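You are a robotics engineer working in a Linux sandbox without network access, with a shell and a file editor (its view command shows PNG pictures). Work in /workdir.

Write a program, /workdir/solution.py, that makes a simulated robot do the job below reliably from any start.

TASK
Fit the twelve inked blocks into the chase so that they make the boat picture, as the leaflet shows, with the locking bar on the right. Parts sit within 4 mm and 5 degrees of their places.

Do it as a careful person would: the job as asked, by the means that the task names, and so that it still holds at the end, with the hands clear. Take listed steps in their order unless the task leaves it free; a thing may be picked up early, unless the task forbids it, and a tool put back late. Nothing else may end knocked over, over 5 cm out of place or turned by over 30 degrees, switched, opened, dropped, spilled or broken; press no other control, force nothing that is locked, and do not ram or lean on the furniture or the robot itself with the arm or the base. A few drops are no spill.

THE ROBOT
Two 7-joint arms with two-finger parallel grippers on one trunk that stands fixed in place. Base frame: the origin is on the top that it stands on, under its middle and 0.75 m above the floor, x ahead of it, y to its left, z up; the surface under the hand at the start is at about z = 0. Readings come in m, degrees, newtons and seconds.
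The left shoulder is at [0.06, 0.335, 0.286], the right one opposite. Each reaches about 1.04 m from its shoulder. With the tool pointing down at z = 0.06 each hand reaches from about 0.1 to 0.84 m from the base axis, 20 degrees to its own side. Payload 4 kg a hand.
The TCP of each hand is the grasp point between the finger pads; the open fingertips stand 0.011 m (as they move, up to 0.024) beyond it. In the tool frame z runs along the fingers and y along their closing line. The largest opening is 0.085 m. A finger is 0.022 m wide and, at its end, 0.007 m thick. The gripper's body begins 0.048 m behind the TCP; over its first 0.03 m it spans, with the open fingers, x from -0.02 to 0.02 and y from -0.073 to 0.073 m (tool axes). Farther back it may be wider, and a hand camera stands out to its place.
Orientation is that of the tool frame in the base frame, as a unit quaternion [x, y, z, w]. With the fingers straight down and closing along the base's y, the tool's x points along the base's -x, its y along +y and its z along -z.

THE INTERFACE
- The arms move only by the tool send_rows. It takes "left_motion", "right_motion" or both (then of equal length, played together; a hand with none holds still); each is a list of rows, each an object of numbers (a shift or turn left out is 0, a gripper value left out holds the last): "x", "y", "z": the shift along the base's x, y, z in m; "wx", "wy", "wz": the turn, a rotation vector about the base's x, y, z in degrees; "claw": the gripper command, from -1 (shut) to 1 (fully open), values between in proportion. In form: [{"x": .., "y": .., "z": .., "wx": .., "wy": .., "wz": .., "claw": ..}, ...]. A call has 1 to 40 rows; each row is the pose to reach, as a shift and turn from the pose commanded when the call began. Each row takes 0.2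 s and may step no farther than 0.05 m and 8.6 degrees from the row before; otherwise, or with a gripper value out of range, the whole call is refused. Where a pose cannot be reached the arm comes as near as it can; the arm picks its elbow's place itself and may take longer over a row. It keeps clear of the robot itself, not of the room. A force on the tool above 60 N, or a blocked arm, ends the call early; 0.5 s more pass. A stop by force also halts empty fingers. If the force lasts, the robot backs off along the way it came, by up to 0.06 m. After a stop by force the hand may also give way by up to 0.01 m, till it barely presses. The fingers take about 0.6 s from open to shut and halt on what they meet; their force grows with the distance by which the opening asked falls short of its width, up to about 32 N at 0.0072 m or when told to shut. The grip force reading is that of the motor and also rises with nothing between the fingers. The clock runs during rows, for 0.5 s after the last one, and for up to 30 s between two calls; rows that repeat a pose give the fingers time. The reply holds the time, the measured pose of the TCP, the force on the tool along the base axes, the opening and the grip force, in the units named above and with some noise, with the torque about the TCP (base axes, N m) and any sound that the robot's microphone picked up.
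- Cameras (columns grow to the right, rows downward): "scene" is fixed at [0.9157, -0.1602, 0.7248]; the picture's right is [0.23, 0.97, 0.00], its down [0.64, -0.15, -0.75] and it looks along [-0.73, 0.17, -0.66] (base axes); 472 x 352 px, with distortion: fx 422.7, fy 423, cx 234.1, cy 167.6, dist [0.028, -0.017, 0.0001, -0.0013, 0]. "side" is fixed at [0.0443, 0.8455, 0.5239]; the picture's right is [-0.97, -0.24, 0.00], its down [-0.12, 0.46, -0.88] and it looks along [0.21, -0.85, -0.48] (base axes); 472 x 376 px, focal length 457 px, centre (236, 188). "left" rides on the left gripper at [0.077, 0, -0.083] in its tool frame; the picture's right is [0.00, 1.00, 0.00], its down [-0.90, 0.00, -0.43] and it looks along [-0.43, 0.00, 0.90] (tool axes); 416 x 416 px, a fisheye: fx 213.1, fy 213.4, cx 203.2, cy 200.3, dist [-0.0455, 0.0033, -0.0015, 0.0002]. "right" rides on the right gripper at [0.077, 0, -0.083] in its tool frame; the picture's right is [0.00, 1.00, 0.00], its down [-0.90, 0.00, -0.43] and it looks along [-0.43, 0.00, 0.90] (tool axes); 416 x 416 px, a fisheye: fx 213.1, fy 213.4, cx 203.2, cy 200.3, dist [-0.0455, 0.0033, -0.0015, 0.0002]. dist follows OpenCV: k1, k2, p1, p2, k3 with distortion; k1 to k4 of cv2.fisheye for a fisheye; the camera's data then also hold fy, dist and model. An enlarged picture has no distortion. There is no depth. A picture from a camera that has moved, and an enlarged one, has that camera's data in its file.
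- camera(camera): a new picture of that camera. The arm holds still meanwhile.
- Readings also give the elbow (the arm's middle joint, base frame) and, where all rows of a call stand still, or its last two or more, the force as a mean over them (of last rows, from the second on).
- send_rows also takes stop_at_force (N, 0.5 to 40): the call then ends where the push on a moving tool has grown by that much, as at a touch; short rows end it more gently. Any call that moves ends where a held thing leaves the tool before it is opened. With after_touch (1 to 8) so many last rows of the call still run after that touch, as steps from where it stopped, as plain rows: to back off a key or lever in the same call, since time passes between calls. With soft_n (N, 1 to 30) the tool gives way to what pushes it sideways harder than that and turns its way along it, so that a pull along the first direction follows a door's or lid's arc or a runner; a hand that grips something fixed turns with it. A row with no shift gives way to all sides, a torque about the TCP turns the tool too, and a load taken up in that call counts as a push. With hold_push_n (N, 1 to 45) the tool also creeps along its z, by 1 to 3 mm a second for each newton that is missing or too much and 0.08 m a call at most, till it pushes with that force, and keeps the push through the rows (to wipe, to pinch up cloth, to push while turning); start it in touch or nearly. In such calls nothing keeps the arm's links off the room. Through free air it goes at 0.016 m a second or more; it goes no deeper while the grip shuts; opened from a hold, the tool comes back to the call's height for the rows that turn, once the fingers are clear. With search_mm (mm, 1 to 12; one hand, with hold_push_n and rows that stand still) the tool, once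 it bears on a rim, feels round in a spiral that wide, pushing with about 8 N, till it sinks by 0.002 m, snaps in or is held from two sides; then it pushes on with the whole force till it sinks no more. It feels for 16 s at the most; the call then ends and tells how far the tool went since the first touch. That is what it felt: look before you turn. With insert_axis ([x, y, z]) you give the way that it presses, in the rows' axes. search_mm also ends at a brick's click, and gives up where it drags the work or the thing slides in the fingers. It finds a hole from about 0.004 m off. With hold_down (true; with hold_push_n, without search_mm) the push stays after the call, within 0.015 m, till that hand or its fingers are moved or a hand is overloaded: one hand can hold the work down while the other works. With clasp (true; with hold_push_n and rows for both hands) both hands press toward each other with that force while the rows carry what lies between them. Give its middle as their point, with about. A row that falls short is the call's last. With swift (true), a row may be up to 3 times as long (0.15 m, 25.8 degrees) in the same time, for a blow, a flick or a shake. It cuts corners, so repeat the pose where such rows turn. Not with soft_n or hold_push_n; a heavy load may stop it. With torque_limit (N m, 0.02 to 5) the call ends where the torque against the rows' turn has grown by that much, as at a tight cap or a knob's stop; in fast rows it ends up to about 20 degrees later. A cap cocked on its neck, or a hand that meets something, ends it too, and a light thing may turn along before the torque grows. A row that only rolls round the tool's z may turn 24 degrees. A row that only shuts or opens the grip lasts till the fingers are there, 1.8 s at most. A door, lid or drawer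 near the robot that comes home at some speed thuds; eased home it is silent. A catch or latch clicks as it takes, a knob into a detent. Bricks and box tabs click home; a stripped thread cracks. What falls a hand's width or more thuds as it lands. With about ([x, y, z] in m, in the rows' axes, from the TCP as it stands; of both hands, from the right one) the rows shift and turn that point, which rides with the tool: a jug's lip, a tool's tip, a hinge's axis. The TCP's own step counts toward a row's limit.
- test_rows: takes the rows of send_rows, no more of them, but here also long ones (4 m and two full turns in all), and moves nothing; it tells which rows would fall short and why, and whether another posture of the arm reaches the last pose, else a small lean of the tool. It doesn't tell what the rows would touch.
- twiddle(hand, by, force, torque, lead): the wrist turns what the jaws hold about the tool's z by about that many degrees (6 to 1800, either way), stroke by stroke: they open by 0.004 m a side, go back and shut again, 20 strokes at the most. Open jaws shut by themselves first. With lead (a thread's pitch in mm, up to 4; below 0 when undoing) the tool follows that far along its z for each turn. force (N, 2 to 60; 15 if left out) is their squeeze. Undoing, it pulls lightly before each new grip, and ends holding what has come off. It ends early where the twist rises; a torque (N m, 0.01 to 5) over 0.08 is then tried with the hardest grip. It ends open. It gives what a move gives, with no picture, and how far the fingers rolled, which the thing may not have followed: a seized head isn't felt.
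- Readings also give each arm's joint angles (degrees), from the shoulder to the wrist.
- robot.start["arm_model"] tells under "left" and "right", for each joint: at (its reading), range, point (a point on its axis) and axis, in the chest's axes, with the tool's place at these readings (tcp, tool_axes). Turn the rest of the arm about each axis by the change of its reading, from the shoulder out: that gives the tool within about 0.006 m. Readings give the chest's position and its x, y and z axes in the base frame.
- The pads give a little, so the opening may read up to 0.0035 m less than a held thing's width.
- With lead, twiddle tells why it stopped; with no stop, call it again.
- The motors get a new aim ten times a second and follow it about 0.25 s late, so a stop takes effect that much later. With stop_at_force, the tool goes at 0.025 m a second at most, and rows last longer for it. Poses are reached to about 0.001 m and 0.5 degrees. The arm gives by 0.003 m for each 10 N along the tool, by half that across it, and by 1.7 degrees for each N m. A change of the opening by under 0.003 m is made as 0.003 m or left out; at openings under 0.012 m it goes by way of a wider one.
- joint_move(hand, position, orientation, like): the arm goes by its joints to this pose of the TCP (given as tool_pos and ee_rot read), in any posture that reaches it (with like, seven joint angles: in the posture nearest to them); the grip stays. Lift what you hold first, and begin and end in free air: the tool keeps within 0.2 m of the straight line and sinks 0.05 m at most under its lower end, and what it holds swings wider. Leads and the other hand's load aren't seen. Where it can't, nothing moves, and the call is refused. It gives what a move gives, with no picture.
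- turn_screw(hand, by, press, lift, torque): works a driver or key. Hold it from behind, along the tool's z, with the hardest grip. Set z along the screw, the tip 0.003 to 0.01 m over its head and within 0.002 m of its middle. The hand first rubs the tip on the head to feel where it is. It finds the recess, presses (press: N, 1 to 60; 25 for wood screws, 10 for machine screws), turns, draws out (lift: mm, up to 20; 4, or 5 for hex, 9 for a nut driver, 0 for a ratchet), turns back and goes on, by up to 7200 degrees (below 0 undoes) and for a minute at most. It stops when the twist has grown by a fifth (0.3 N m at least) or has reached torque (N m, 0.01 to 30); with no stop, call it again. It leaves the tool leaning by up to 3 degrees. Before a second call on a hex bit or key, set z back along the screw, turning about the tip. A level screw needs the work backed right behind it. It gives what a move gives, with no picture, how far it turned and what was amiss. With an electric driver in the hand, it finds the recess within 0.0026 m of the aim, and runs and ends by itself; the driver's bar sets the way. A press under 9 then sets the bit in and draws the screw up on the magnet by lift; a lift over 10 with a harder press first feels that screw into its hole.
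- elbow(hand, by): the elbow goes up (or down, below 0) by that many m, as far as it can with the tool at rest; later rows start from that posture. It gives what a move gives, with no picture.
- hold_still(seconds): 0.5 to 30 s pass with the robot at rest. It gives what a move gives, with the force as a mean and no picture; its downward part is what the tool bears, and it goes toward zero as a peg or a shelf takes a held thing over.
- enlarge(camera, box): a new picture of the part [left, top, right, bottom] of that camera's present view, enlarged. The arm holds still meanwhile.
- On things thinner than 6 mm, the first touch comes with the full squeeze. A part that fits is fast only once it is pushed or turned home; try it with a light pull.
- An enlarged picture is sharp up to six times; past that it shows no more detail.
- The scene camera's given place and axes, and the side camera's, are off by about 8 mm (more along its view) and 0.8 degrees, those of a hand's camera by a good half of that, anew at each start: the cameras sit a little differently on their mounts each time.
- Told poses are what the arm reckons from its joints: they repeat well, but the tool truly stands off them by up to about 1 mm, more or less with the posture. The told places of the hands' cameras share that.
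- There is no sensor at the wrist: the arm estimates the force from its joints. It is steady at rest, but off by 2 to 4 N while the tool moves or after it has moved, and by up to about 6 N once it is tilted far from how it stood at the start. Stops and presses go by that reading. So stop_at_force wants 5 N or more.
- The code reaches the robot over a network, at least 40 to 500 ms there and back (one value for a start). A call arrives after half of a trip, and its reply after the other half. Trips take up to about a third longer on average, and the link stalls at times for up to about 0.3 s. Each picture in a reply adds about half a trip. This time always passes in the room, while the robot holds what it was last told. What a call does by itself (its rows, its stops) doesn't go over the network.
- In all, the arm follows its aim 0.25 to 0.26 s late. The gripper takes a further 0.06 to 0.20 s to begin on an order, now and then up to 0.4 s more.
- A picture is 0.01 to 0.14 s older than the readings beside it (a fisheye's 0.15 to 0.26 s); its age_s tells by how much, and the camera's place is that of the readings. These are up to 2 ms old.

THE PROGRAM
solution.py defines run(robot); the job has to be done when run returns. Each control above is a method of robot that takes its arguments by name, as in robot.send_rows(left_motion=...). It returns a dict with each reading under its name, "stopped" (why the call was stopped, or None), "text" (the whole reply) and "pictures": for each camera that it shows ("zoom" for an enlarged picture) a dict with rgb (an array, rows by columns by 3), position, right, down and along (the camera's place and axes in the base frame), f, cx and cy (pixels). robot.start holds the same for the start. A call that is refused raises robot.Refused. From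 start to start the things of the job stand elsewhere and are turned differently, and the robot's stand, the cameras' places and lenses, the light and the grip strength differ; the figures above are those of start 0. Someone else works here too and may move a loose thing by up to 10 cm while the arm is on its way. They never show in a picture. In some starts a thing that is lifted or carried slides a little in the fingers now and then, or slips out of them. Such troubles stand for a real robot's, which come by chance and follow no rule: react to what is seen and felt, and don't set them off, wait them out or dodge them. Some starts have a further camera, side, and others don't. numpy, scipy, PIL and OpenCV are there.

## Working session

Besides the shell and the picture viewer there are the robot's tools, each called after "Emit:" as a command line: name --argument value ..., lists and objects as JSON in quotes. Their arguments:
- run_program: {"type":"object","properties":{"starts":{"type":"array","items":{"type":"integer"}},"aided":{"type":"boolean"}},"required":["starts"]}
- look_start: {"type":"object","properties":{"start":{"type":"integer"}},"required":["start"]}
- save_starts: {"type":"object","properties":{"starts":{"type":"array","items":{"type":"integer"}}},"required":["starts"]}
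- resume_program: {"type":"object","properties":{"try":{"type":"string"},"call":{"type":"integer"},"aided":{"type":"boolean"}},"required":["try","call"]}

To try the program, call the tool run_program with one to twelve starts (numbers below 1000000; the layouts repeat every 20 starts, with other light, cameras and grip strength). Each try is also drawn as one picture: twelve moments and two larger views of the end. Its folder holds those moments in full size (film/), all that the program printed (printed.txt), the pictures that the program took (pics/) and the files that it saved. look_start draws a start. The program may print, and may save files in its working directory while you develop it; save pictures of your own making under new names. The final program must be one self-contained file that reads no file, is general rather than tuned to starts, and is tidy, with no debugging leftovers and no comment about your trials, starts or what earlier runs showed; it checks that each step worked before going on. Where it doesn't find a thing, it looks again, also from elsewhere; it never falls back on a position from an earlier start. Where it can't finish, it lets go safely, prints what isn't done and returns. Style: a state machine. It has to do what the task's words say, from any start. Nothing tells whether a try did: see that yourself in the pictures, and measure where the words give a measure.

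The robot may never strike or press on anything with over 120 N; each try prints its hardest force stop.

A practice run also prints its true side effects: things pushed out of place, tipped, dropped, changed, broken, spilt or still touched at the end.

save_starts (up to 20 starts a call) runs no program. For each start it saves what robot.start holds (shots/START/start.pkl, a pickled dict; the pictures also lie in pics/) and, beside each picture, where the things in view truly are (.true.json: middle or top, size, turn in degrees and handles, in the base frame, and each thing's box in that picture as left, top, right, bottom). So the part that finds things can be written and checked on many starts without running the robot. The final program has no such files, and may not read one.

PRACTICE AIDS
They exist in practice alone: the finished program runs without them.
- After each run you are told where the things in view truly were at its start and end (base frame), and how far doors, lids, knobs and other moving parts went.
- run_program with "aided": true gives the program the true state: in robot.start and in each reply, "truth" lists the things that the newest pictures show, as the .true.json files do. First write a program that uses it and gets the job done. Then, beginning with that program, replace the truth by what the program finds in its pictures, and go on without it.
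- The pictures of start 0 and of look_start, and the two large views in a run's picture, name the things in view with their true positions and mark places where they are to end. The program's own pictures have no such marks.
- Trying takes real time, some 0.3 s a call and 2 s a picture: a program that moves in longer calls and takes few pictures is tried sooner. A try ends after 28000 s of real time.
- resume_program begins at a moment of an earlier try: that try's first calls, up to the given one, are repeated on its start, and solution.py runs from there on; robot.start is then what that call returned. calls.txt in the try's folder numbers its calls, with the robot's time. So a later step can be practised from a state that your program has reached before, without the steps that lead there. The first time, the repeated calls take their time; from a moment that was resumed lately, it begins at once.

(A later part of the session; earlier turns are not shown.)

```bash
cd /workdir && sed -n 1,290p src/5_job.py
```

```text
# --------------------------------------------------------------------------- the job

TRIES = 25              # for each part
TOUCH = 9.0             # newtons
FLAT = 4.0              # a part that leans more is looked at from several sides
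OVER_RIM = 2.5 - FLOOR  # a part that is lifted so far from its seat passes over the rim


class State(Enum):
    FIND_CHASE = auto()
    CALIBRATE = auto()
    SURVEY = auto()
    CHOOSE = auto()
    LOCATE = auto()
    PLAN = auto()
    APPROACH = auto()
    GRASP = auto()
    SET_DOWN = auto()
    CARRY = auto()
    SEAT = auto()
    CHECK = auto()
    DRAG = auto()
    REVIEW = auto()
    RECOVER = auto()
    FINISH = auto()
    DONE = auto()


class Job:
    """The state machine: each state is the method of that name and returns the next one."""

    def __init__(self, robot):
        self.robot = robot
        self.arms = [Arm(robot, "right"), Arm(robot, "left")]
        self.loose, self.merits = {}, {}    # where each part was last seen, and how clearly
        self.seated = {}                    # the poses of the finished parts in the chase's frame
        self.sought = set()                 # the parts that have been searched for
        self.failed = []                    # the stances at which something was in the way
        self.tries = Counter()
        self.part = self.chosen = self.held = self.drag_goal = None
        self.complete = False

    def run(self):
        state = State.FIND_CHASE
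        while state is not State.DONE:
            try:
                state = getattr(self, state.name.lower())()
            except (Trouble, self.robot.Refused) as trouble:
                print(f"{self.part.name if self.part else 'setting up'}: {trouble}")
                state = State.DONE if state is State.FINISH else State.RECOVER

    # ---- helpers

    @property
    def ground(self):
        seated = {part: self.arm.chase @ pose for part, pose in self.seated.items()}
        return Ground(self.arm.chase, {**self.loose, **seated})

    @property
    def planner(self):
        return Planner(self.ground, self.part, self.arms, self.failed)

    @property
    def due(self):
        return next((part for part in PARTS if part not in self.seated), None)

    def spent(self, what, limit):
        self.tries[what] += 1
        return self.tries[what] > limit

    def solids(self):
        """The seated parts, which may hide things from the camera."""
        return [part.solid(self.arm.chase @ pose) for part, pose in self.seated.items()]

    def offset(self, part):
        """How a loose part stands off its place: its distance, its turn and how far its highest
        corner stands too high."""
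        pose = inverse(self.arm.chase @ part.place) @ self.loose[part]
        yaw = abs(lean_and_yaw(pose)[1])
        return (np.linalg.norm(pose[:2, 3]), min(yaw, 180 - yaw) if part is BAR else yaw,
                np.abs(part.top(pose)[:, 2]).max())

    def accept(self, part):
        """Count the part as seated if it lies in its place."""
        if np.all(np.less(self.offset(part), (3.5, 3.5, 2.0))):
            self.seated[part] = inverse(self.arm.chase) @ self.loose.pop(part)
        return part in self.seated

    def travel(self, goal, gap=None):
        """Rise above everything and go to the stance, or to above it."""
        arm = self.arm
        way = self.planner.way(arm, arm.aim, goal, arm.gap if gap is None else gap, self.held)
        arm.move(*way, gap=gap, pace=45 if self.held is None else 30)
        arm.settle()

    def hover(self, point, height, twist=0.0, slant=0.24):
        """Bring the camera over the point, or as near as the arm gets."""
        with suppress(Shortfall):
            self.travel(self.planner.viewpoint(self.arm, point, height, twist, slant), OPEN)

    def park(self):
        arm = self.arm
        rest = arm.upright((340, 560 * arm.sign, 300), -60 * arm.sign)
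        if arm.chase is None:
            arm.move(rest)
        else:
            self.travel(rest)
        if arm.contorted():
            arm.unwind()

    def use(self, arm):
        if arm is not self.arm:
            self.park()
            self.arm = arm

    def is_across(self, point):
        """Whether a point lies well on the other arm's side."""
        return self.arm.sign * point[1] < -150

    def scan(self, point, radius, twist=0.0):
        """Look down on a point with the arm on that side, and note the loose parts there."""
        if self.is_across(point):
            self.use(next(arm for arm in self.arms if arm is not self.arm))
        self.hover(point, 90 + 1.25 * radius, twist)
        view, solids = self.arm.look(point, radius), self.solids() + chase_walls(self.arm.chase)
        wanted = [part for part in PARTS if part not in self.seated]
        for part, sighting in search(view, wanted, self.ground, solids).items():
            if merit(sighting) > min(self.merits.get(part, 0), SURE):
                self.loose[part], self.merits[part] = sighting.pose, merit(sighting)
        return view

    def sight(self, part, pose):
        """Look closely at a part that is expected at this pose; whether it is there."""
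        view = self.arm.look(pose[:3, 3], part.radius + 25)
        solids = self.solids() + chase_walls(self.arm.chase)
        best = refine(view, part, [pose], self.ground, solids)
        if merit(best) < SURE:
            best = max([best, *search(view, [part], self.ground, solids).values()], key=merit)
        if part is BAR and difference(pose, best.pose)[1] > 90:
            best = best._replace(pose=best.pose @ turn(z=180))
        if merit(best) > SEEN:
            self.loose[part], self.merits[part] = best.pose, merit(best)
        return merit(best) > SEEN

    def sight_chase(self, solids):
        """Set the chase's pose right for the arm's present posture, or follow it if it moved."""
        arm = self.arm
        spread, reaches = (3, 3, FIXED, FIXED, FIXED, 1), (2.9, 1.5, 1)
        fit = fit_chase(arm.look(arm.chase[:3, 3], 125), arm.chase, spread, reaches, solids)
        if fit.support > 0.45:
            arm.chase = fit.pose
            return
        for twist in (0, 70, -70):
            self.hover(arm.chase[:3, 3], 300, twist)
            view = arm.look(arm.chase[:3, 3], 230)
            pose = find_chase(view, arm.chase[2, 3])
            if pose is not None:
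                pose = along_ray(view, levelled(pose), arm.chase[2, 3])
                moved = fit_chase(view, pose, spread, reaches).pose @ inverse(arm.chase)
                for each in self.arms:
                    each.chase = moved @ each.chase
                break
        raise Trouble("the chase was not where it had been")

    def holding(self):
        """Whether the opening fits the part. One that is only being moved may turn in the grip."""
        width = self.chosen.grip.width
        slack = 4 if self.chosen.rest is None else min(14, width / 2)
        return width - slack < self.arm.gap < width + 6

    def check_hold(self):
        if not self.holding():
            raise Trouble("it slipped out of the fingers")

    def let_go(self):
        arm = self.arm
        self.loose[self.part], self.held = arm.tool @ self.held, None
        arm.set_gap(arm.gap + 9)
        arm.move(backed(arm.aim, 45), pace=15)

    # ---- getting to know the scene

    def find_chase(self):
        self.arm = self.arms[1]
        self.park()
        self.arm = arm = self.arms[0]
        for y, twist in product((-60, 90, -220), (0, 70)):
            arm.move(arm.upright((340 - min(y + 60, 0) / 2, y, 300), twist), gap=OPEN)
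            pose = find_chase(arm.look(np.array([290, y + 70, -TABLE]), 230), -TABLE)
            if pose is not None:
                self.arms[1].chase = arm.chase = levelled(shift(z=-TABLE - pose[2, 3]) @ pose)
                return State.CALIBRATE
        print("the chase was not found")
        return State.FINISH

    def calibrate(self):
        """Feel the height of the chase's floor, then measure how the camera is mounted."""
        arm = self.arm
        if self.spent(arm, 4):
            return State.FINISH
        self.hover(arm.chase[:3, 3], 260)
        views = [arm.look(arm.chase[:3, 3], 150)]
        pose = find_chase(views[0], arm.chase[2, 3])
        if pose is None:
            return State.FIND_CHASE
        arm.chase = along_ray(views[0], levelled(pose), arm.chase[2, 3])
        spot = apply(arm.chase, [30 * (self.tries[arm] // 2) * (-1) ** self.tries[arm], 0, FLOOR])
        floor = arm.upright(spot + fingertip(40) * UP, -50 * arm.sign)
        self.travel(raised(floor, 60), gap=40)
        arm.move(raised(floor, 12), pace=20)
        if arm.move(raised(floor, -12), pace=3, touch=7) or abs(arm.stance[2] - floor[2]) > 7:
            raise Trouble("the chase's floor was not felt")
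        z = arm.stance[2] - fingertip(arm.gap) - FLOOR
        for aside, twist, height in ((0, -95, 220), (70, -20, 250), (-45, -20, 270), (0, 85, 220)):
            point = apply(arm.chase, [aside * arm.sign, 0, 0])
            self.hover(point, height, twist * arm.sign)
            views.append(arm.look(arm.chase[:3, 3], 135))
        result = calibrate(views, z)
        if result is None:
            raise Trouble("the chase was not seen clearly")
        arm.mount, arm.chase = result
        grey = views[0].face(arm.chase @ shift(z=FLOOR), OPENING)
        if grey is not None:
            arm.cast = arm.cast + np.median(grey.colours, axis=0) * [1, 1, 0]
        arm.calibrated = True
        return State.SURVEY

    def survey(self):
        for aside in (0, 170, 350):
            self.scan(apply(self.arm.chase, [-aside * self.arm.sign, 5, 0]), 215)
        for arm in self.arms:
            if not arm.calibrated:
                self.use(arm)
                return State.CALIBRATE
        return State.CHOOSE

    # ---- one part after the other

    def choose(self):
        """Take the parts in their order, but first find any that might lie in the way unseen."""
        unseen = [part for part in PARTS
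                  if part not in self.seated and self.merits.get(part, 0) < SEEN]
        others = [part for part in unseen if part is not self.due and part not in self.sought]
        self.part = part = others[0] if others else self.due
        if part is None:
            return State.REVIEW
        return State.LOCATE if part in unseen or tilt_of(self.loose[part]) > FLAT else State.PLAN

    def locate(self):
        self.sought.add(self.part)
        found = self.seek(self.part)
        if not found:
            print(f"{self.part.name}: not found")
        if self.part is not self.due:
            return State.CHOOSE
        return State.PLAN if found else State.FINISH

    def seek(self, part):
        """Search for the part, beginning where it was last seen; whether it was found."""
        chase = self.arm.chase
        last = np.r_[self.loose.get(part, chase)[:2, 3], chase[2, 3]]
        spots = [apply(chase, [x, y, 0]) for x in range(-450, 451, 150) for y in (-80, 80)]
        spots.sort(key=lambda spot: np.linalg.norm(spot - last) + 900 * self.is_across(spot))
        looks = [(last, 170, 0), (last, 130, 70)] + [(spot, 140, 0) for spot in spots]
        examined = []
        for spot, radius, twist in looks:
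            self.forget(part)
            view = self.scan(spot, radius, twist * np.sign(self.arm.twist(self.arm.aim)))
            points = Evidence(view, part, self.ground).suspects(chase[2, 3])
            points = sorted(points, key=lambda point: np.linalg.norm(point - last))[:3]
            if part in self.loose:
                points.insert(0, along_ray(view, self.loose[part], chase[2, 3] + 8)[:3, 3] - 8 * UP)
            if self.merits.get(part, 0) > SURE:
                if tilt_of(self.loose[part]) > FLAT:
                    self.examine(points[0])
                return True
            for point in points:
                if all(np.linalg.norm(point - other) > 25 for other in examined):
                    examined.append(point)
                    if self.ground.holds(shift(*point)) and self.examine(point):
                        return True
        return False

    def forget(self, part):
        self.merits.pop(part, None)
        return self.loose.pop(part, None)

    def examine(self, point):
        """Look at a point from three sides; whether the part lies there, on whatever face."""
```

```bash
cd /workdir && sed -n 290,560p src/5_job.py
```

```text
        """Look at a point from three sides; whether the part lies there, on whatever face."""
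        arm, part, views = self.arm, self.part, []
        for twist in np.array([100, 0, -100]) * (1 if arm.twist(arm.aim) > 0 else -1):
            self.hover(point, 200, twist, slant=0.6)
            views.append(arm.look(point, part.radius + 45))
        pose, share = fit_body(views, part, point, self.ground, self.planner.things)
        needed = CERTAIN if self.ground.taken(part, pose) else LIKELY
        found = share > needed and self.ground.bears(part, pose)
        if found:
            self.loose[part], self.merits[part] = pose, SURE
        return found

    def inspect(self, part, twist=0.0):
        """Go over a part that was seen from afar and look closely; whether it is there."""
        pose = self.forget(part)
        self.hover(pose[:3, 3], 170, twist)
        return self.sight(part, pose)

    def plan(self):
        """Choose the arm and the grip: straight to the place if possible, else to a better spot."""
        part, planner = self.part, self.planner
        if self.spent(part, TRIES):
            return State.FINISH
        if self.accept(part):
            return State.CHOOSE
        near = np.all(np.less(self.offset(part), (14, 20, 3)))
        snug = self.arm.chase @ shift(-1.2, -1) @ part.place
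        self.drag_goal = snug if near else planner.roomier()
        if near and not self.spent((part, State.DRAG), 2):
            return State.DRAG
        for plan in planner.plans(self.arm):
            arm, grip = plan.arm, plan.grip
            self.use(arm)
            there = planner.way(arm, arm.aim, backed(plan.grasp, 25), plan.opening)
            onward = planner.way(arm, plan.grasp, plan.goal, grip.width, grip.held)
            if arm.can_follow([*there, plan.grasp, *onward, plan.goal]):
                self.chosen = plan
                return State.APPROACH
        print(f"{part.name}: no grip found")
        if self.spent((part, State.PLAN), 1):
            return State.DRAG
        self.park()
        return State.LOCATE

    def approach(self):
        """Stand over the part and see that it still lies as it did."""
        arm, part, plan = self.arm, self.part, self.chosen
        expected = self.loose[part]
        self.travel(backed(plan.grasp, 25), plan.opening)
        share = 0.0
        if tilt_of(expected) > FLAT:
            view = arm.look(apply(expected, part.middle), part.radius + 25)
            pose, share = fit_frame([view], part, expected, self.planner.things, np.ones(6))
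        if share > LIKELY:
            self.loose[part] = pose
        elif not self.sight(part, expected):
            print(f"{part.name}: not where it was")
            return State.LOCATE
        grasp = arm.stance_of(grasp_pose(plan.grip, self.loose[part]), arm.twist(plan.grasp))
        distance, angle = difference(expected, self.loose[part])
        if distance > 10 or angle > 7:
            return State.CHOOSE
        if self.planner.room(grasp, plan.opening) < 1:
            self.failed.append(grasp)
            return State.PLAN
        self.chosen = plan._replace(grasp=grasp)
        return State.GRASP

    def grasp(self):
        arm, part, plan = self.arm, self.part, self.chosen
        arm.move(raised(plan.grasp, 15), pace=10)
        if not arm.move(plan.grasp, pace=5, touch=TOUCH) or arm.stance[2] - plan.grasp[2] > 2.5:
            self.failed.append(plan.grasp)
            raise Trouble("the fingers came down on something")
        arm.set_gap(plan.grip.width + 1, plan.grip.width - 3, 0)
        if not self.holding():
            self.failed.append(plan.grasp)
            raise Trouble("the fingers did not shut on it")
        tip = inverse(arm.tool) @ grasp_pose(plan.grip, self.loose[part])
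        self.held = shift(tip[0, 3], 0, tip[2, 3]) @ plan.grip.held
        arm.move(self.planner.above(arm.aim, arm.gap, self.held), pace=12)
        self.check_hold()
        return State.CARRY if plan.rest is None else State.SET_DOWN

    def set_down(self):
        """Put the held part on a free spot. If it gave trouble, the seated parts may have moved."""
        arm, part, plan = self.arm, self.part, self.chosen
        goal = plan.goal
        if plan.rest is None:
            grip = plan.grip._replace(held=self.held)
            _, goal = self.planner.set_down(arm, grip, shift(z=part.height), arm.aim)
        elif self.planner.obstructed(goal):
            _, goal = self.planner.set_down(arm, plan.grip, plan.rest, arm.aim)
        if goal is None:
            raise Trouble("there is no free spot for it")
        self.travel(goal)
        self.check_hold()
        arm.move(raised(goal, -1), pace=5, touch=TOUCH)
        if arm.stance[2] - goal[2] > 12:
            self.failed.append(goal)
            raise Trouble("it came down on something")
        self.let_go()
        return State.REVIEW if self.seated and self.tries[part] > 1 else State.CHOOSE

    def carry(self):
        """Bring the part over its place and measure how it hangs in the fingers."""
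        arm, part = self.arm, self.part
        self.travel(self.chosen.goal)
        self.check_hold()
        expected = arm.tool @ self.held
        fit = fit_held(arm.look(expected[:3, 3], part.radius + 15), part, expected)
        if merit(fit) < 0.65:
            print(f"{part.name}: not seen clearly in the fingers")
            return State.SET_DOWN
        self.held = inverse(arm.tool) @ fit.pose
        if not 1.0 < self.depth() < (7.5 if part is BAR else 10) or tilt_of(fit.pose) > 15:
            print(f"{part.name}: hangs badly in the fingers")
            return State.SET_DOWN
        self.sight_chase(self.solids() + [part.solid(fit.pose)])
        return State.SEAT

    def depth(self):
        """How far the fingertips reach below the held part's top."""
        return -apply(inverse(self.held), gripper_points(self.arm.gap))[:, 2].min()

    def seat(self):
        """Lower the part beside its neighbours, push it against them and let go."""
        arm, part = self.arm, self.part

        def at(x, y, lift, pitch=0.0):
            pose = arm.chase @ shift(x, y, lift) @ part.place @ turn(x=pitch)
            return arm.stance_of(pose @ inverse(self.held), arm.twist(arm.aim))

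        def lower(stance):
            if not arm.move(stance, pace=4, touch=TOUCH) or arm.stance[2] - stance[2] > 2.5:
                raise Trouble("it came down on something")

        outlines = [other.top(pose)[:, :2] for other, pose in self.seated.items()]
        x, y = entry_offset(part, outlines + ([] if part is BAR else WALLS[:3]))
        front = -2.25 - 0.5 * (part.row % 3)
        low = self.depth() + 1.5 + BLOCK_TOP - part.place[2, 3] if part.row else 0.7
        arm.move(at(x, y, 28), pace=10)
        lower(at(x, y, max(OVER_RIM, low)))
        if part is BAR:
            arm.move(at(-2, y, OVER_RIM), at(-2, 4, OVER_RIM), pace=3)
            lower(at(-2, 4, low + 3, 3))
            arm.move(at(-2, front, low + 3, 3), pace=3)
            lower(at(-2, front, low - 0.5))
        else:
            if part.row:
                arm.move(at(x, front, max(OVER_RIM, low)), pace=3)
                y = front + max((arm.stance - arm.aim)[:3] @ arm.chase[:3, 1] - 0.6, 0)
            lower(at(x, y, low))
            arm.move(at(x, front, low), at(-0.5, front, low), pace=3)
        self.let_go()
        self.loose[part] = arm.chase @ part.place
        return State.CHECK

    def check(self):
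        """See where the part has come to lie. The bar's height shows best from its side."""
        arm, part = self.arm, self.part
        if part is BAR:
            across = wrapped(lean_and_yaw(arm.chase)[1] - arm.easiest_yaw(self.loose[part][:3, 3]))
            seen = self.inspect(part, min(across, wrapped(across + 180), key=abs))
        else:
            seen = self.sight(part, self.loose[part])
        if not seen:
            self.loose[part] = arm.chase @ part.place
            return State.LOCATE
        if not self.accept(part):
            print(f"{part.name}: not yet in its place")
        return State.CHOOSE

    def drag(self):
        """Draw a part a short way with the fingertips on its top."""
        part, goal = self.part, self.drag_goal
        pose = levelled(self.loose[part])
        self.use(min(self.arms, key=lambda arm: strain(arm, arm.upright(pose[:3, 3]))
                     + (arm is not self.arm)))
        arm = self.arm
        gap, yaw = (0, 90) if part is BAR else (10, 0)
        if part is BAR and difference(pose, goal)[1] > 90:
            goal = goal @ turn(z=180)
        tools = [turn(z=yaw + flip) @ FINGERS_DOWN @ shift(z=-fingertip(gap)) for flip in (0, 180)]
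        tool = min(tools, key=lambda tool: strain(arm, arm.stance_of(pose @ tool)))
        start = arm.stance_of(pose @ tool)
        self.travel(start, gap)
        if arm.move(raised(start, -14), pace=2, touch=6):
            raise Trouble("its top was not felt")
        end = arm.stance_of(goal @ tool, arm.twist(start))
        end[:2] += 2.5 * unit((end - start)[:2])        # the arm gives a little
        end[2] = arm.stance[2] - 2
        arm.move(end, pace=2)
        arm.move(raised(end, 45), pace=15)
        arm.set_gap(OPEN)
        self.loose[part] = goal
        return State.CHECK

    # ---- the end

    def review(self):
        """Measure the parts in the chase once more."""
        arm = self.arm
        self.hover(arm.chase[:3, 3], 230)
        self.sight_chase(self.solids())
        views = [arm.look(apply(arm.chase, [x, 0, BLOCK_TOP]), 85) for x in (-35, 35)]
        for part in list(self.seated):
            self.loose[part] = pose = arm.chase @ self.seated.pop(part)
            solids = self.solids() + chase_walls(arm.chase)
            fits = [fit_part(view, part, pose, LYING, solids, (3, 1.5, 0.8)) for view in views]
            fit = max(fits, key=merit)
            if merit(fit) > 0.8:
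                self.loose[part] = fit.pose
            if merit(fit) > 0.8 or self.inspect(part):
                self.accept(part)
        self.complete = len(self.seated) == len(PARTS)
        return State.FINISH if self.complete else State.CHOOSE

    def recover(self):
        """Get the hand free and clear after a step went wrong, then look again."""
        arm = self.arm
        if self.spent(State.RECOVER, 60):
            return State.FINISH
        attempt = self.part, self.tries[self.part]
        if self.held is not None and self.holding() and not self.spent(attempt, 1):
            arm.move(self.planner.above(arm.aim, arm.gap, self.held), pace=12)
            return State.SET_DOWN
        self.release()
        if arm.contorted():
            with suppress(Shortfall):
                arm.move(raised(arm.aim, max(300 - arm.aim[2], 0)))
            arm.unwind()
        if arm.chase is None:
            return State.FIND_CHASE
        if not all(each.calibrated for each in self.arms):
            return State.SURVEY if arm.calibrated else State.CALIBRATE
        return State.LOCATE if self.part else State.CHOOSE

    def release(self):
        """Lower whatever is held till it rests, open the fingers and rise."""
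        arm = self.arm
        if self.held is not None:
            if self.holding():
                lowest = self.part.heights(arm.tool @ self.held).min()
                arm.move(raised(arm.aim, self.ground.table - lowest), pace=5, touch=TOUCH)
            self.let_go()
        elif arm.chase is not None:
            if self.chosen and arm.gap < self.chosen.opening:
                arm.set_gap(self.chosen.opening)
            arm.move(self.planner.above(arm.aim, arm.gap), pace=15)

    def finish(self):
        missing = [part.name for part in PARTS if part not in self.seated]
        print("All parts are in the chase." if self.complete else
              "Not done: " + (", ".join(missing) or "the last check"))
        self.release()
        self.park()
        return State.DONE


def run(robot):
    Job(robot).run()
```

```bash
cd /workdir && cat src/dev.py; cat runs/018_start58/printed.txt; ls runs/018_start58 runs/019_start58 | head -40; wc -l runs/018_start58/calls.txt runs/019_start58/calls.txt; cat ev.sh
```

```text
# ======================= development recorder (not part of the final program)
import pickle, time, traceback, builtins
np.set_printoptions(suppress=True, linewidth=200, precision=1)
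LOG, TRUTH, CLOCK, LINES, NOTES = [], {}, [0.0], [], []
def rec(*a): LINES.append(' '.join(map(str, a)))
def print(*a): rec('  !!', *a); NOTES.append(' '.join(map(str, a)))
def tname(p): return p.name if p is BAR else p.name + ' block'
def terr(p, pose):
    t = TRUTH.get(tname(p))
    if t is None: return 'at %s' % np.r_[pose[:3, 3], lean_and_yaw(pose)[1]]
    mid = apply(pose, np.r_[(p.corners.min(0) + p.corners.max(0)) / 2, -p.height / 2])
    dy = wrapped(np.degrees(np.arctan2(pose[1, 0], pose[0, 0])) - t['yaw'])
    if p is BAR: dy = (dy + 90) % 180 - 90
    return 'err %s' % np.r_[mid - np.array(t['centre']) * 1e3, dy, tilt_of(pose) - t['tilt']]
class Spy:
    def __init__(s, r):
        s.r, s.start, s.Refused = r, r.start, r.Refused
        for side in ('left', 'right'):
            if side not in s.start['pictures']: s.start['pictures'][side] = r.camera(camera=side)['pictures'][side]
        for t in r.start.get('truth', []): TRUTH[t['name']] = t
    def __getattr__(s, name):
        def call(**kw):
            try: o = getattr(s.r, name)(**kw)
            except s.r.Refused as e:
                rec('      REFUSED', name, e); raise
            for t in o.get('truth', []): TRUTH[t['name']] = t
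            CLOCK[0] = o.get('t', CLOCK[0])
            if name == 'joint_move': rec('      JOINTMOVE', kw['like'], o[kw['hand'] + '_joint angles'])
            if name == 'test_rows' and not o['text'].startswith('every'): rec('      TEST', o['text'][:150].replace('\n', ' '))
            if o.get('stopped'): rec('      STOP', o['stopped'][:70])
            for line in o['text'].split('\n'):
                if 'sound' in line or 'hear' in line or 'short' in line and name != 'test_rows': rec('      TEXT', line[:150])
            return o
        return call
def instrument(robot):
    job = Job(Spy(robot)); cur = ['']
    look = Arm.look
    def spylook(arm, point, radius):
        v = look(arm, point, radius)
        LOG.append(dict(state=cur[0], part=job.part and job.part.name, side=arm.side, rgb=np.uint8(v.rgb), f=v.focal, c=v.centre, told=v.told,
                        tool=v.tool, gap=arm.gap, mount=arm.mount, cast=arm.cast, chase=arm.chase, truth=dict(TRUTH), held=job.held, t=CLOCK[0],
                        poses={p.name: x for p, x in (job.ground.poses if arm.chase is not None else {}).items()}, seated=[p.name for p in job.seated], point=point, radius=radius))
        return v
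    Arm.look = spylook
    move = Arm.move
    def spymove(arm, *st, **kw):
        r = move(arm, *st, **kw)
        if cur[0] in ('grasp', 'seat', 'drag', 'set_down'): rec('        lag', arm.stance - arm.aim, 'gap %.1f' % arm.gap)
        return r
    Arm.move = spymove
    body = fit_body
    def spybody(views, part, point, *more):
        pose, share = body(views, part, point, *more)
        rec(f'      BODY #{len(LOG)} at {point} share {share:.2f} tilt {tilt_of(pose):.0f} {terr(part, pose)}')
        return pose, share
    globals()['fit_body'] = spybody
    def off(p): return to_vector(inverse(p.place) @ inverse(job.arm.chase) @ job.ground.poses[p])
    def wrap(name):
        f = getattr(job, name)
        def g():
            cur[0] = name
            try: n = f()
            except Trouble:
                rec(f'{CLOCK[0]:5.0f} #{len(LOG)} {job.arm.side[0]} {name} [{job.part and job.part.name}] TROUBLE at {job.arm.stance} q {job.arm.joints}'); raise
            p = job.part; a = job.arm; x = ''; poses = job.ground.poses if a.chase is not None else {}
            if name == 'calibrate' and a.calibrated: x = f'mount {to_vector(a.mount)} chase {to_vector(a.chase)} cast {a.cast * 10}'
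            if name == 'survey': x = ' '.join(f'{q.name[:4]}:{m:.2f}' for q, m in job.merits.items())
            if name == 'plan' and n is State.APPROACH:
                c = job.chosen; x = f'rest {None if c.rest is None else round(tilt_of(c.rest))} grasp {c.grasp} goal {c.goal} tw {a.twist(c.grasp):.0f} goal tw {a.twist(c.goal):.0f} roll {c.grip.roll} w {c.grip.width:.1f} open {c.opening:.0f}'
            if name in ('approach', 'check', 'locate') and p in poses: x = f'merit {job.merits.get(p, 0):.2f} tilt {tilt_of(poses[p]):.0f} at {poses[p][:3, 3]} {terr(p, poses[p])}'
            if name == 'locate' and p not in poses: x = str({k: TRUTH.get(tname(p), {}).get(k) for k in ('centre', 'tilt')})
            if name == 'check' and p in poses: x += f' OFF {off(p)}'
            if name == 'carry' and job.held is not None: x = f'depth {job.depth():.1f} vs plan {to_vector(inverse(job.chosen.grip.held) @ job.held)} {terr(p, a.tool @ job.held)} chase {to_vector(a.chase)[[0,1,5]]}'
            if name == 'review': x = ' '.join(f'{q.name[:4]}{off(q)[[0,1,5]]}' for q in PARTS if q in poses and np.linalg.norm(off(q)[:2]) < 20)
            if name != 'choose': rec(f'{CLOCK[0]:5.0f} #{len(LOG)} {a.side[0]} {name} [{p and p.name}] -> {n.name} {x} q{[int(q) for q in a.joints[:3]]}')
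            return n
        setattr(job, name, g)
    for s in State:
        if s is not State.DONE: wrap(s.name.lower())
    return job
def record(action):
    t0 = time.time()
    try: action()
    except Exception: rec(traceback.format_exc()); builtins.print(traceback.format_exc()[-500:])
    open('dev.txt', 'w').write('\n'.join(LINES) + '\n')
    pickle.dump(LOG, open('log.pkl', 'wb'))
    builtins.print(len(NOTES) - 1, 'notes;', NOTES[-1:], 'real', round(time.time() - t0))
def run(robot):
    record(instrument(robot).run)
DROPS = 0
def with_drops(job):
    """Practice only: let some parts go in the air, to have fallen parts to pick up."""
    rng = np.random.default_rng(int(job.arm.lens['rgb'].sum())); done = set(); carry = job.carry
    def dropping():
        arm, p = job.arm, job.part
        if p in done or rng.random() > DROPS:
            done.add(p); return carry()
        done.add(p)
        for _ in range(30):
            spot = apply(arm.chase, [rng.uniform(-190, 190), rng.uniform(-90, 70), 40])
            st = arm.upright(spot, rng.uniform(-100, 100)); lean = rng.choice([0, 0, 0, 30, 55])
            st[3] = -arm.sign * lean
            st = raised(job.planner.above(st, 85, job.held), rng.uniform(0, 25))
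            way = job.planner.way(arm, arm.aim, st, arm.gap, job.held)
            if min(arm.outreach(st)[1:]) > 10 and job.planner.room(st, 85) > 5 and arm.can_follow(way): break
        else: return carry()
        job.travel(st); arm.set_gap(OPEN); job.loose[p] = arm.tool @ job.held; job.held = None
        arm.move(backed(arm.aim, 40)); up = arm.aim.copy(); up[3:5] = 0; arm.move(up)
        rec('  ## practice drop of', p.name, 'lean', lean, 'at', spot)
        return State.LOCATE
    job.carry = dropping
    return job
def run(robot):
    record(with_drops(instrument(robot)).run)
wake: stopped in row 6 (left hand): the held thing left the tool
locking bar: not yet in its place
locking bar: the fingers did not shut on it
locking bar: the fingers did not shut on it
locking bar: no grip found
locking bar: no grip found
locking bar: not yet in its place
locking bar: no grip found
All parts are in the chase.
runs/018_start58:
calls.txt
film
film.png
pics
printed.txt
solution.py

runs/019_start58:
calls.txt
dev.txt
film
film.png
log.pkl
pics
printed.txt
solution.py
  424 runs/018_start58/calls.txt
  407 runs/019_start58/calls.txt
  831 total
# events of a run: drops, notes, body fits, turn-overs
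grep -v -e ' lag ' -e survey -e STOP runs/$1/dev.txt | grep -e '##' -e '!!' -e BODY -e locate -e 'rest [0-9]' -e drag -e TROUBLE -e TEST -e REFUSED -e JOINTMOVE | sed -e 's/  */ /g' -e 's/ q\[.*//' -e 's/ tw .* roll/ roll/' | cut -c1-${2:-170}
```

```bash
cd /workdir && tail -n 130 runs/018_start58/calls.txt | cut -c1-130
```

```text
295 506.8 s send_rows
296 508.8 s send_rows
297 513.6 s send_rows
298 515.7 s send_rows
299 517.1 s send_rows
300 518.6 s send_rows
301 519.4 s test_rows
302 523.7 s send_rows
303 523.8 s enlarge
304 525.3 s send_rows
305 526.6 s send_rows
306 528.6 s send_rows
307 530.3 s send_rows
308 534.9 s send_rows
309 536.9 s send_rows
310 536.9 s enlarge
311 538.6 s enlarge
312 539.9 s send_rows
313 541.2 s send_rows
314 542.8 s send_rows
315 543.7 s send_rows
316 545.1 s send_rows
317 546.2 s send_rows
318 548.0 s send_rows
319 548.1 s enlarge
320 548.8 s test_rows
321 553.7 s send_rows
322 553.8 s enlarge
323 555.2 s send_rows
324 556.4 s send_rows
325 557.9 s send_rows
326 559.7 s send_rows
327 564.5 s send_rows
328 564.5 s enlarge
329 566.1 s enlarge
330 567.3 s send_rows
331 568.7 s send_rows
332 570.2 s send_rows
333 571.2 s send_rows
334 572.7 s send_rows
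335 574.3 s send_rows
336 576.1 s send_rows
337 576.1 s enlarge
338 576.7 s test_rows
339 579.0 s send_rows
340 579.1 s enlarge
341 580.6 s send_rows
342 581.7 s send_rows
343 583.5 s send_rows
344 585.2 s send_rows
345 589.6 s send_rows
346 589.7 s enlarge
347 590.9 s enlarge
348 592.1 s send_rows
349 593.5 s send_rows
350 595.2 s send_rows
351 596.0 s send_rows
352 597.5 s send_rows
353 598.4 s send_rows
354 599.6 s send_rows
355 601.1 s send_rows
356 605.9 s send_rows
357 606.0 s enlarge
358 608.8 s send_rows
359 608.9 s enlarge
360 609.8 s test_rows
361 613.9 s send_rows
362 614.0 s enlarge
363 615.7 s send_rows
364 616.9 s send_rows
365 619.0 s send_rows
366 620.4 s send_rows
367 621.7 s send_rows
368 625.7 s send_rows
369 625.8 s enlarge
370 630.7 s send_rows
371 634.7 s joint_move
372 634.8 s test_rows
373 640.1 s send_rows
374 640.2 s enlarge
375 641.8 s send_rows
376 642.9 s send_rows
377 644.7 s send_rows
378 646.0 s send_rows
379 647.4 s send_rows
380 650.9 s send_rows
381 651.0 s enlarge
382 656.5 s send_rows
383 656.6 s enlarge
384 660.8 s send_rows
385 660.8 s enlarge
386 665.0 s send_rows
387 665.1 s enlarge
388 672.3 s send_rows
389 677.1 s send_rows
390 677.1 s enlarge
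391 682.6 s send_rows
392 682.6 s enlarge
393 686.8 s send_rows
394 686.9 s enlarge
395 691.1 s send_rows
396 691.1 s enlarge
397 696.9 s send_rows
398 700.5 s send_rows
399 702.2 s send_rows
400 703.8 s send_rows
401 705.8 s send_rows
402 709.9 s send_rows
403 710.0 s enlarge
404 712.4 s send_rows
405 712.4 s enlarge
406 718.0 s send_rows
407 718.0 s enlarge
408 722.2 s send_rows
409 722.3 s enlarge
410 726.5 s send_rows
411 726.5 s enlarge
412 732.7 s send_rows
413 736.2 s send_rows
414 738.3 s send_rows
415 739.9 s send_rows
416 741.4 s send_rows
417 745.6 s send_rows
418 745.7 s enlarge
419 748.3 s send_rows
420 748.4 s enlarge
421 748.5 s enlarge
422 748.5 s enlarge
423 750.6 s send_rows
424 755.2 s send_rows
```

```bash
cd /workdir && for r in runs/01[1-9]_*; do if [ -f $r/dev.txt ]; then grep -H -e 'carry \[locking' -e 'check \[locking' -e '!! locking' $r/dev.txt | sed -e 's/  */ /g' -e 's/runs\///' -e 's/\/dev.txt//' -e 's/ chase .*//' | cut -c1-175; fi; done | tail -n 90
```

```text
011_start12: !! locking bar: hangs badly in the fingers
011_start12: 1161 #130 l carry [locking bar] -> SET_DOWN depth 8.6 vs plan [-0.9 -0.5 3.1 2.3 0. 0.4] err [-1.6 0.6 2.9 0.5 -3. ]
011_start12: 1186 #133 l carry [locking bar] -> SEAT depth 4.8 vs plan [-0.3 0.5 -0.2 -0. 0.2 0.1] err [-1.3 0.4 -0.8 0.2 0.3]
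011_start12: 1203 #134 l check [locking bar] -> CHOOSE merit 0.89 tilt 0 at [272.7 -66.7 35.8] err [-1.3 1.3 -0.2 0.5 0. ] OFF [-3.1 -0.4 -0. 0. 0. 0.3] q[72, 28, 17]
011_start14: !! locking bar: the left arm did not get where it was sent
011_start14: !! locking bar: stopped in row 4 (right hand): the held thing left the tool
011_start14: !! locking bar: not where it was
011_start14: 2100 #234 r carry [locking bar] -> SEAT depth 4.9 vs plan [-0.3 0.9 -0.2 0. 0.2 -0.1] err [ 0.6 0.2 -0.4 -0.1 -177.9]
011_start14: 2120 #235 r check [locking bar] -> CHOOSE merit 0.95 tilt 0 at [274.6 32.1 35.7] err [ 0.6 1.1 -0.3 -0.5 -180. ] OFF [-1.2 -0.2 0. 0. -0. 0.7] q[19, 37, -55]
011_start15: 857 #90 l carry [locking bar] -> SEAT depth 5.6 vs plan [ 0.8 1. 0.6 0. -0.2 0.1] err [-1. -0.6 -0.2 -0.1 -1.9]
011_start15: 877 #91 l check [locking bar] -> CHOOSE merit 0.87 tilt 0 at [273. -68.9 36.1] err [-1. -0.9 0.1 -0. 0. ] OFF [-2.4 -0.9 -0. 0. 0. -0. ] q[30, 36, -44]
011_start17: 1304 #132 r carry [locking bar] -> SEAT depth 4.4 vs plan [ 0.2 0.5 -0.6 -0. -0.1 0. ] err [-0. 0.8 -0.2 0.2 -0.6]
011_start17: 1326 #133 r check [locking bar] -> CHOOSE merit 0.88 tilt 0 at [ 273.7 -168.2 36.3] err [-0.3 -0.2 0.3 0.5 0. ] OFF [-1.2 -0.4 -0. -0. 0. 0.3] q[66, 23, 46]
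011_start30: !! locking bar: stopped in row 5 (left hand): the held thing left the tool
011_start30: 1472 #169 l carry [locking bar] -> SEAT depth 4.8 vs plan [ 1.1 0.9 -0.2 -0. 0. -0. ] err [ 0.3 -1.1 -0.3 -0. -0.5]
011_start30: 1490 #170 l check [locking bar] -> CHOOSE merit 0.90 tilt 0 at [273.6 -18.2 35.8] err [-0.4 -0.2 -0.2 0.3 0. ] OFF [-2.6 -0.4 -0. -0. 0. 0.2] q[57, 24, 2]
011_start37: 1257 #121 r carry [locking bar] -> SEAT depth 4.9 vs plan [ 0.3 -0.2 -0.1 -0. 0. -0.1] err [-1. 0.1 -0.1 0. -1.7]
011_start37: 1280 #122 r check [locking bar] -> CHOOSE merit 0.91 tilt 0 at [ 273.7 -168.9 35.8] err [-0.3 -0.9 -0.2 0.4 0. ] OFF [-1. -0.1 -0. -0. 0. 0.5] q[66, 23, 45]
011_start38: 1214 #149 l carry [locking bar] -> SEAT depth 5.3 vs plan [ 1.5 -0.6 0.2 -0. 0.1 -0.1] err [-0.7 -1.6 -0.6 -0.4 -1.6]
011_start38: 1232 #150 l check [locking bar] -> CHOOSE merit 0.93 tilt 0 at [273.8 -68.7 35.8] err [-1.2 -0.7 -0.2 -0.1 0. ] OFF [-2.4 0.1 -0. -0. 0. -0.2] q[50, 29, -12]
011_start4: 1632 #169 r carry [locking bar] -> SEAT depth 5.3 vs plan [ 0.4 2.2 0.2 -0. -0.2 -0. ] err [ 1.9 -0.2 0.8 0.1 0.3]
011_start4: 1654 #170 r check [locking bar] -> CHOOSE merit 0.93 tilt 0 at [274.1 32. 36. ] err [ 0.1 -0. -0. -0. 0. ] OFF [-1.8 -0.2 0. 0. -0. 0. ] q[37, 27, -25]
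011_start6: 1366 #162 l carry [locking bar] -> SEAT depth 5.6 vs plan [ 0.6 0.4 0.4 -1.1 -0.2 -0.2] err [ 0.4 0.1 -0.3 -0.2 -2. ]
011_start6: 1384 #163 l check [locking bar] -> CHOOSE merit 0.95 tilt 0 at [273.1 31.1 35.9] err [-0.9 0.1 -0.1 -0.4 0. ] OFF [-1.6 -0.5 -0. 0. 0. -0.3] q[10, 31, -54]
011_start7: 1241 #132 l carry [locking bar] -> SEAT depth 4.8 vs plan [-0.1 -0.2 -0.3 0. 0.1 -0.1] err [-0.6 0.1 -1. 0.2 -4.9]
011_start7: 1260 #133 l check [locking bar] -> CHOOSE merit 0.92 tilt 0 at [273.3 -68.9 35.9] err [-0.7 0.1 -0.1 -0.1 0. ] OFF [-1.5 -0.8 -0. -0. 0. 0. ] q[42, 30, -24]
014_start12: 842 #101 l carry [locking bar] -> SEAT depth 5.1 vs plan [-0.2 -0.5 -0. -0. 0.3 -0. ] err [-1.6 -0.5 -0.8 0.2 -4.5]
014_start12: 860 #102 l check [locking bar] -> CHOOSE merit 0.95 tilt 0 at [273.8 -68.3 35.8] err [-1.2 0.7 -0.2 0.6 0. ] OFF [-1.3 0.6 -0. -0. 0. 0.4] q[35, 33, -34]
014_start2: 946 #102 l carry [locking bar] -> SEAT depth 5.0 vs plan [-1.3 0.1 -0.1 -0. 0.3 0. ] err [ 0.5 2.4 -0.8 -0.3 -0.5]
014_start2: 966 #103 l check [locking bar] -> CHOOSE merit 0.96 tilt 0 at [ 225.4 -116.7 35.8] err [ 0.4 2.3 -0.2 -0.2 0. ] OFF [-1.3 0. 0. -0. -0. -0.2] q[50, 33, -25]
014_start35: 680 #79 l carry [locking bar] -> SEAT depth 5.0 vs plan [-0.7 0.6 -0. -0. -0.3 0.4] err [ 1.6 -0.1 -0.9 0.1 -1.9]
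014_start35: 697 #80 l check [locking bar] -> CHOOSE merit 0.95 tilt 0 at [275.2 -69. 35.7] err [ 1.2 1. -0.3 -0.4 0. ] OFF [-0.7 -0.9 -0. -0. 0. -0.3] q[47, 30, -16]
014_start36: 704 #75 l carry [locking bar] -> SEAT depth 4.7 vs plan [-0.2 2.4 -0.3 -0. 0. 0. ] err [ 0.1 0.1 -0.7 -0.2 -1.8]
014_start36: 725 #76 l check [locking bar] -> CHOOSE merit 0.91 tilt 0 at [273.3 32.3 35.2] err [-0.7 0.3 -0.8 -0. 0. ] OFF [-2.1 -0.8 0. 0. -0. -0.1] q[21, 26, -39]
014_start38: 661 #80 l carry [locking bar] -> SEAT depth 4.7 vs plan [ 1.6 -0.2 -0.3 -0. -0. -0.3] err [-0.7 -1.6 -0.3 -0.6 -2.6]
014_start38: 677 #81 l check [locking bar] -> CHOOSE merit 0.93 tilt 0 at [272.9 -68.9 35.8] err [-1.1 -0.9 -0.2 -0.4 0. ] OFF [-2.3 -1. -0. -0. 0. -0.5] q[42, 30, -23]
014_start42: 837 #95 l carry [locking bar] -> SEAT depth 5.5 vs plan [-1. 1.5 0.5 -0. 0. -0.2] err [-0.2 0.9 -0.3 -0.3 -1.4]
014_start42: 854 #96 l check [locking bar] -> CHOOSE merit 0.93 tilt 0 at [ 224.6 -118.4 36.1] err [-0.4 0.6 0.1 0.1 0. ] OFF [-1. -0.1 -0. -0. 0. 0.1] q[54, 32, -20]
015_start42: 817 #97 l carry [locking bar] -> SEAT depth 5.0 vs plan [-0.5 1.5 -0.1 -0. 0.1 -0.3] err [-0.1 0.3 0.6 -0.1 -1.8]
015_start42: 836 #98 l check [locking bar] -> CHOOSE merit 0.91 tilt 0 at [ 223.8 -116.9 36. ] err [-0.2 1.1 0. -0.3 0. ] OFF [-2.3 -0.9 0. -0. -0. 0.7] q[71, 30, 5]
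017_start42: 1022 #108 l carry [locking bar] -> SEAT depth 5.8 vs plan [-0.3 2.2 0.7 -0. 0.1 0.1] err [-0.2 0.4 -0.2 -0.1 -0.8]
017_start42: 1041 #109 l check [locking bar] -> CHOOSE merit 0.91 tilt 0 at [ 224.4 -116.8 36.3] err [0.4 1.2 0.3 0.5 0. ] OFF [-3.1 -0.3 -0. -0. 0. 0.4] q[39, 39, -45]
019_start52: !! locking bar: hangs badly in the fingers
019_start52: 589 #75 l carry [locking bar] -> SET_DOWN depth 8.0 vs plan [ 0.3 -2.6 2.8 -0.8 -0.2 -0.1] err [-2.3 0.2 2.8 -0.4 -4.2]
019_start52: 619 #78 l carry [locking bar] -> SEAT depth 5.3 vs plan [ 0. 1. -0. -1.2 -0.2 -0. ] err [ 0.3 -0.4 -0.4 -0.5 -2.7]
019_start52: 638 #79 l check [locking bar] -> CHOOSE merit 0.93 tilt 0 at [273.6 -69.2 36. ] err [-0.4 -0.2 0. -0.3 0. ] OFF [-1.4 -0.7 -0. -0. 0. -0.2] q[37, 32, -32]
019_start53: 610 #83 r carry [locking bar] -> SEAT depth 4.6 vs plan [-0.2 0.7 -0.4 0. -0.1 -0.4] err [-0.1 1.5 -0.2 -0.7 -1.7]
019_start53: 627 #84 r check [locking bar] -> CHOOSE merit 0.93 tilt 0 at [274.9 -67.6 36.2] err [0.9 0.4 0.2 0.1 0. ] OFF [-1.8 -0.3 0. 0. -0. 0.2] q[64, 25, 23]
019_start57: 747 #95 r carry [locking bar] -> SEAT depth 5.3 vs plan [ 0.3 -0.5 0.2 -0. 0.1 -0.1] err [-0.1 -0.3 -0.4 -0.4 -0.9]
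019_start57: 765 #96 r check [locking bar] -> CHOOSE merit 0.91 tilt 0 at [ 275. -167.9 36.2] err [0. 0.1 0.2 0.4 0. ] OFF [-2.1 0.4 -0. -0. 0. 0.4] q[7, 23, -30]
019_start58: 681 #87 l carry [locking bar] -> SEAT depth 5.1 vs plan [-0.5 1.6 0.1 0. -0.1 0. ] err [-0.6 1.2 0. -0.2 0.5]
019_start58: 697 #88 l check [locking bar] -> CHOOSE merit 0.88 tilt 0 at [274.6 -65.5 35.5] err [ 0.6 2.5 -0.5 0.3 0. ] OFF [-3.1 0.1 -0. -0. 0. 0.3] q[51, 29, -11]
```

```bash
cd /workdir && grep -A 14 'carry \[locking' runs/019_start58/dev.txt | cut -c1-200; grep -A 12 'carry \[locking' runs/019_start57/dev.txt | cut -c1-200; ls runs/018_start58/pics | tail -n 30
```

```text
  681 #87 l carry [locking bar] -> SEAT depth 5.1 vs plan [-0.5  1.6  0.1  0.  -0.1  0. ] err [-0.6  1.2  0.  -0.2  0.5] chase [274.6  21.3 -90. ] q[69, 34, 12]
        lag [-0.7  0.1  0.5 -0.5  0.  -0.2] gap 13.7
        lag [-0.4 -0.2  0.  -0.3  0.  -0.3] gap 13.7
        lag [-0.7 -0.1  0.2 -0.5  0.  -0.2] gap 13.7
        lag [-0.1  0.2 -0.2 -0.1 -0.1 -0.1] gap 13.7
        lag [-0.1 -0.1  0.6 -0.1 -0.1 -0.2] gap 13.7
        lag [ 0.3  0.3  0.5 -0.1  0.1 -0.1] gap 13.7
        lag [-0.2  0.3  0.1 -0.1  0.  -0.1] gap 22.4
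  692 #87 l seat [locking bar] -> CHECK  q[70, 32, 12]
  697 #88 l check [locking bar] -> CHOOSE merit 0.88 tilt 0 at [274.6 -65.5  35.5] err [ 0.6  2.5 -0.5  0.3  0. ] OFF [-3.1  0.1 -0.  -0.   0.   0.3] q[51, 29, -11]
  702 #92 l review [None] -> FINISH sea[-1.5 -0.5 -0.1] hull[-1.8 -0.6 -0. ] wake[-2.4 -0.9  0.1] head[-1.4 -0.6 -0.1] jib[-1.8 -1.1 -0. ] sail[-3.2 -1.1  0.1] hill[-3.2 -1.2 -0.4] clou[-1.3 -0.6 -0.3
  !! All parts are in the chase.
  709 #92 l finish [None] -> DONE  q[-15, 8, 28]
  747 #95 r carry [locking bar] -> SEAT depth 5.3 vs plan [ 0.3 -0.5  0.2 -0.   0.1 -0.1] err [-0.1 -0.3 -0.4 -0.4 -0.9] chase [274.6 -80.1 -90. ] q[32, 19, -4]
        lag [ 0.8  0.1 -0.5 -0.  -0.   0.1] gap 13.5
        lag [-0.1 -0.7 -0.5 -0.  -0.   0.1] gap 13.5
        lag [ 0.1  0.3 -0.6 -0.  -0.   0.1] gap 13.5
        lag [ 0.2 -0.4 -0.4  0.2 -0.1  0. ] gap 13.5
        lag [ 0.4  0.2 -0.7  0.2 -0.1  0.1] gap 13.5
        lag [ 0.7 -0.1  0.3 -0.   0.1  0.1] gap 13.5
        lag [ 0.4  0.  -0.2 -0.   0.1  0.1] gap 22.4
  760 #95 r seat [locking bar] -> CHECK  q[30, 16, -7]
  765 #96 r check [locking bar] -> CHOOSE merit 0.91 tilt 0 at [ 275.  -167.9   36.2] err [0.  0.1 0.2 0.4 0. ] OFF [-2.1  0.4 -0.  -0.   0.   0.4] q[7, 23, -30]
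  772 #100 r review [None] -> FINISH sea[-0.8 -0.5 -0.2] hull[-1.2 -0.5  0.1] wake[-1.9 -0.7  0. ] head[-0.6 -0.7  0.3] jib[-1.  -0.9  0. ] sail[-2.1 -0.8  0.3] hill[-2.4 -0.4  0.1] clou[-0.1  0.3  0.
  !! All parts are in the chase.
  778 #100 r finish [None] -> DONE  q[-33, 8, 7]
433_zoom.json
433_zoom.png
435_zoom.json
435_zoom.png
438_zoom.json
438_zoom.png
440_zoom.json
440_zoom.png
443_zoom.json
443_zoom.png
445_zoom.json
445_zoom.png
452_zoom.json
452_zoom.png
454_zoom.json
454_zoom.png
456_zoom.json
456_zoom.png
458_zoom.json
458_zoom.png
461_zoom.json
461_zoom.png
468_zoom.json
468_zoom.png
470_zoom.json
470_zoom.png
471_zoom.json
471_zoom.png
472_zoom.json
472_zoom.png
```

```bash
cd /workdir && tail -n 30 runs/016_start42/solution.py | cut -c1-220; echo ------; tail -n 25 runs/013_start42/solution.py | cut -c1-220; for s in 52 53 57 58; do echo $s; grep -n test_rows runs/019_start$s/calls.txt | tail -n 3; done
```

```text
    open('dev.txt', 'w').write('\n'.join(LINES) + '\n')
    pickle.dump(LOG, open('log.pkl', 'wb'))
    builtins.print(len(NOTES) - 1, 'notes;', NOTES[-1:], 'real', round(time.time() - t0))
def run(robot):
    record(instrument(robot).run)
DROPS = 0
def with_drops(job):
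    """Practice only: let some parts go in the air, to have fallen parts to pick up."""
    rng = np.random.default_rng(int(job.arm.lens['rgb'].sum())); done = set(); carry = job.carry
    def dropping():
        arm, p = job.arm, job.part
        if p in done or rng.random() > DROPS:
            done.add(p); return carry()
        done.add(p)
        for _ in range(30):
            spot = apply(arm.chase, [rng.uniform(-190, 190), rng.uniform(-90, 70), 40])
            st = arm.upright(spot, rng.uniform(-100, 100)); lean = rng.choice([0, 0, 0, 30, 55])
            st[3] = -arm.sign * lean
            st = raised(job.planner.above(st, 85, job.held), rng.uniform(0, 25))
            way = job.planner.way(arm, arm.aim, st, arm.gap, job.held)
            if min(arm.outreach(st)[1:]) > 10 and job.planner.room(st, 85) > 5 and arm.can_follow(way): break
        else: return carry()
        job.travel(st); arm.set_gap(OPEN); job.loose[p] = arm.tool @ job.held; job.held = None
        arm.move(backed(arm.aim, 40)); up = arm.aim.copy(); up[3:5] = 0; arm.move(up)
        rec('  ## practice drop of', p.name, 'lean', lean, 'at', spot)
        return State.LOCATE
    job.carry = dropping
    return job
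def run(robot):
    record(with_drops(instrument(robot)).run)
------
def with_drops(job):
    """Practice only: let some parts go in the air, to have fallen parts to pick up."""
    rng = np.random.default_rng(int(job.arm.lens['rgb'].sum())); done = set(); carry = job.carry
    def dropping():
        arm, p = job.arm, job.part
        if p in done or rng.random() > DROPS:
            done.add(p); return carry()
        done.add(p)
        for _ in range(30):
            spot = apply(arm.chase, [rng.uniform(-190, 190), rng.uniform(-90, 70), 40])
            st = arm.upright(spot, rng.uniform(-100, 100)); lean = rng.choice([0, 0, 0, 30, 55])
            st[3] = -arm.sign * lean
            st = raised(job.planner.above(st, 85, job.held), rng.uniform(0, 25))
            way = job.planner.way(arm, arm.aim, st, arm.gap, job.held)
            if min(arm.outreach(st)[1:]) > 10 and job.planner.room(st, 85) > 5 and arm.can_follow(way): break
        else: return carry()
        job.travel(st); arm.set_gap(OPEN); job.loose[p] = arm.tool @ job.held; job.held = None
        arm.move(backed(arm.aim, 40)); up = arm.aim.copy(); up[3:5] = 0; arm.move(up)
        rec('  ## practice drop of', p.name, 'lean', lean, 'at', spot)
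        return State.LOCATE
    job.carry = dropping
    return job
def run(robot):
    record(with_drops(instrument(robot)).run)
TRIES = 4
52
317:317 551.7 s test_rows
335:335 575.3 s test_rows
348:348 600.8 s test_rows
53
298:298 537.1 s test_rows
318:318 570.4 s test_rows
336:336 596.9 s test_rows
57
363:363 671.4 s test_rows
383:383 704.6 s test_rows
401:401 728.1 s test_rows
58
341:341 601.6 s test_rows
360:360 629.6 s test_rows
380:380 666.4 s test_rows
```

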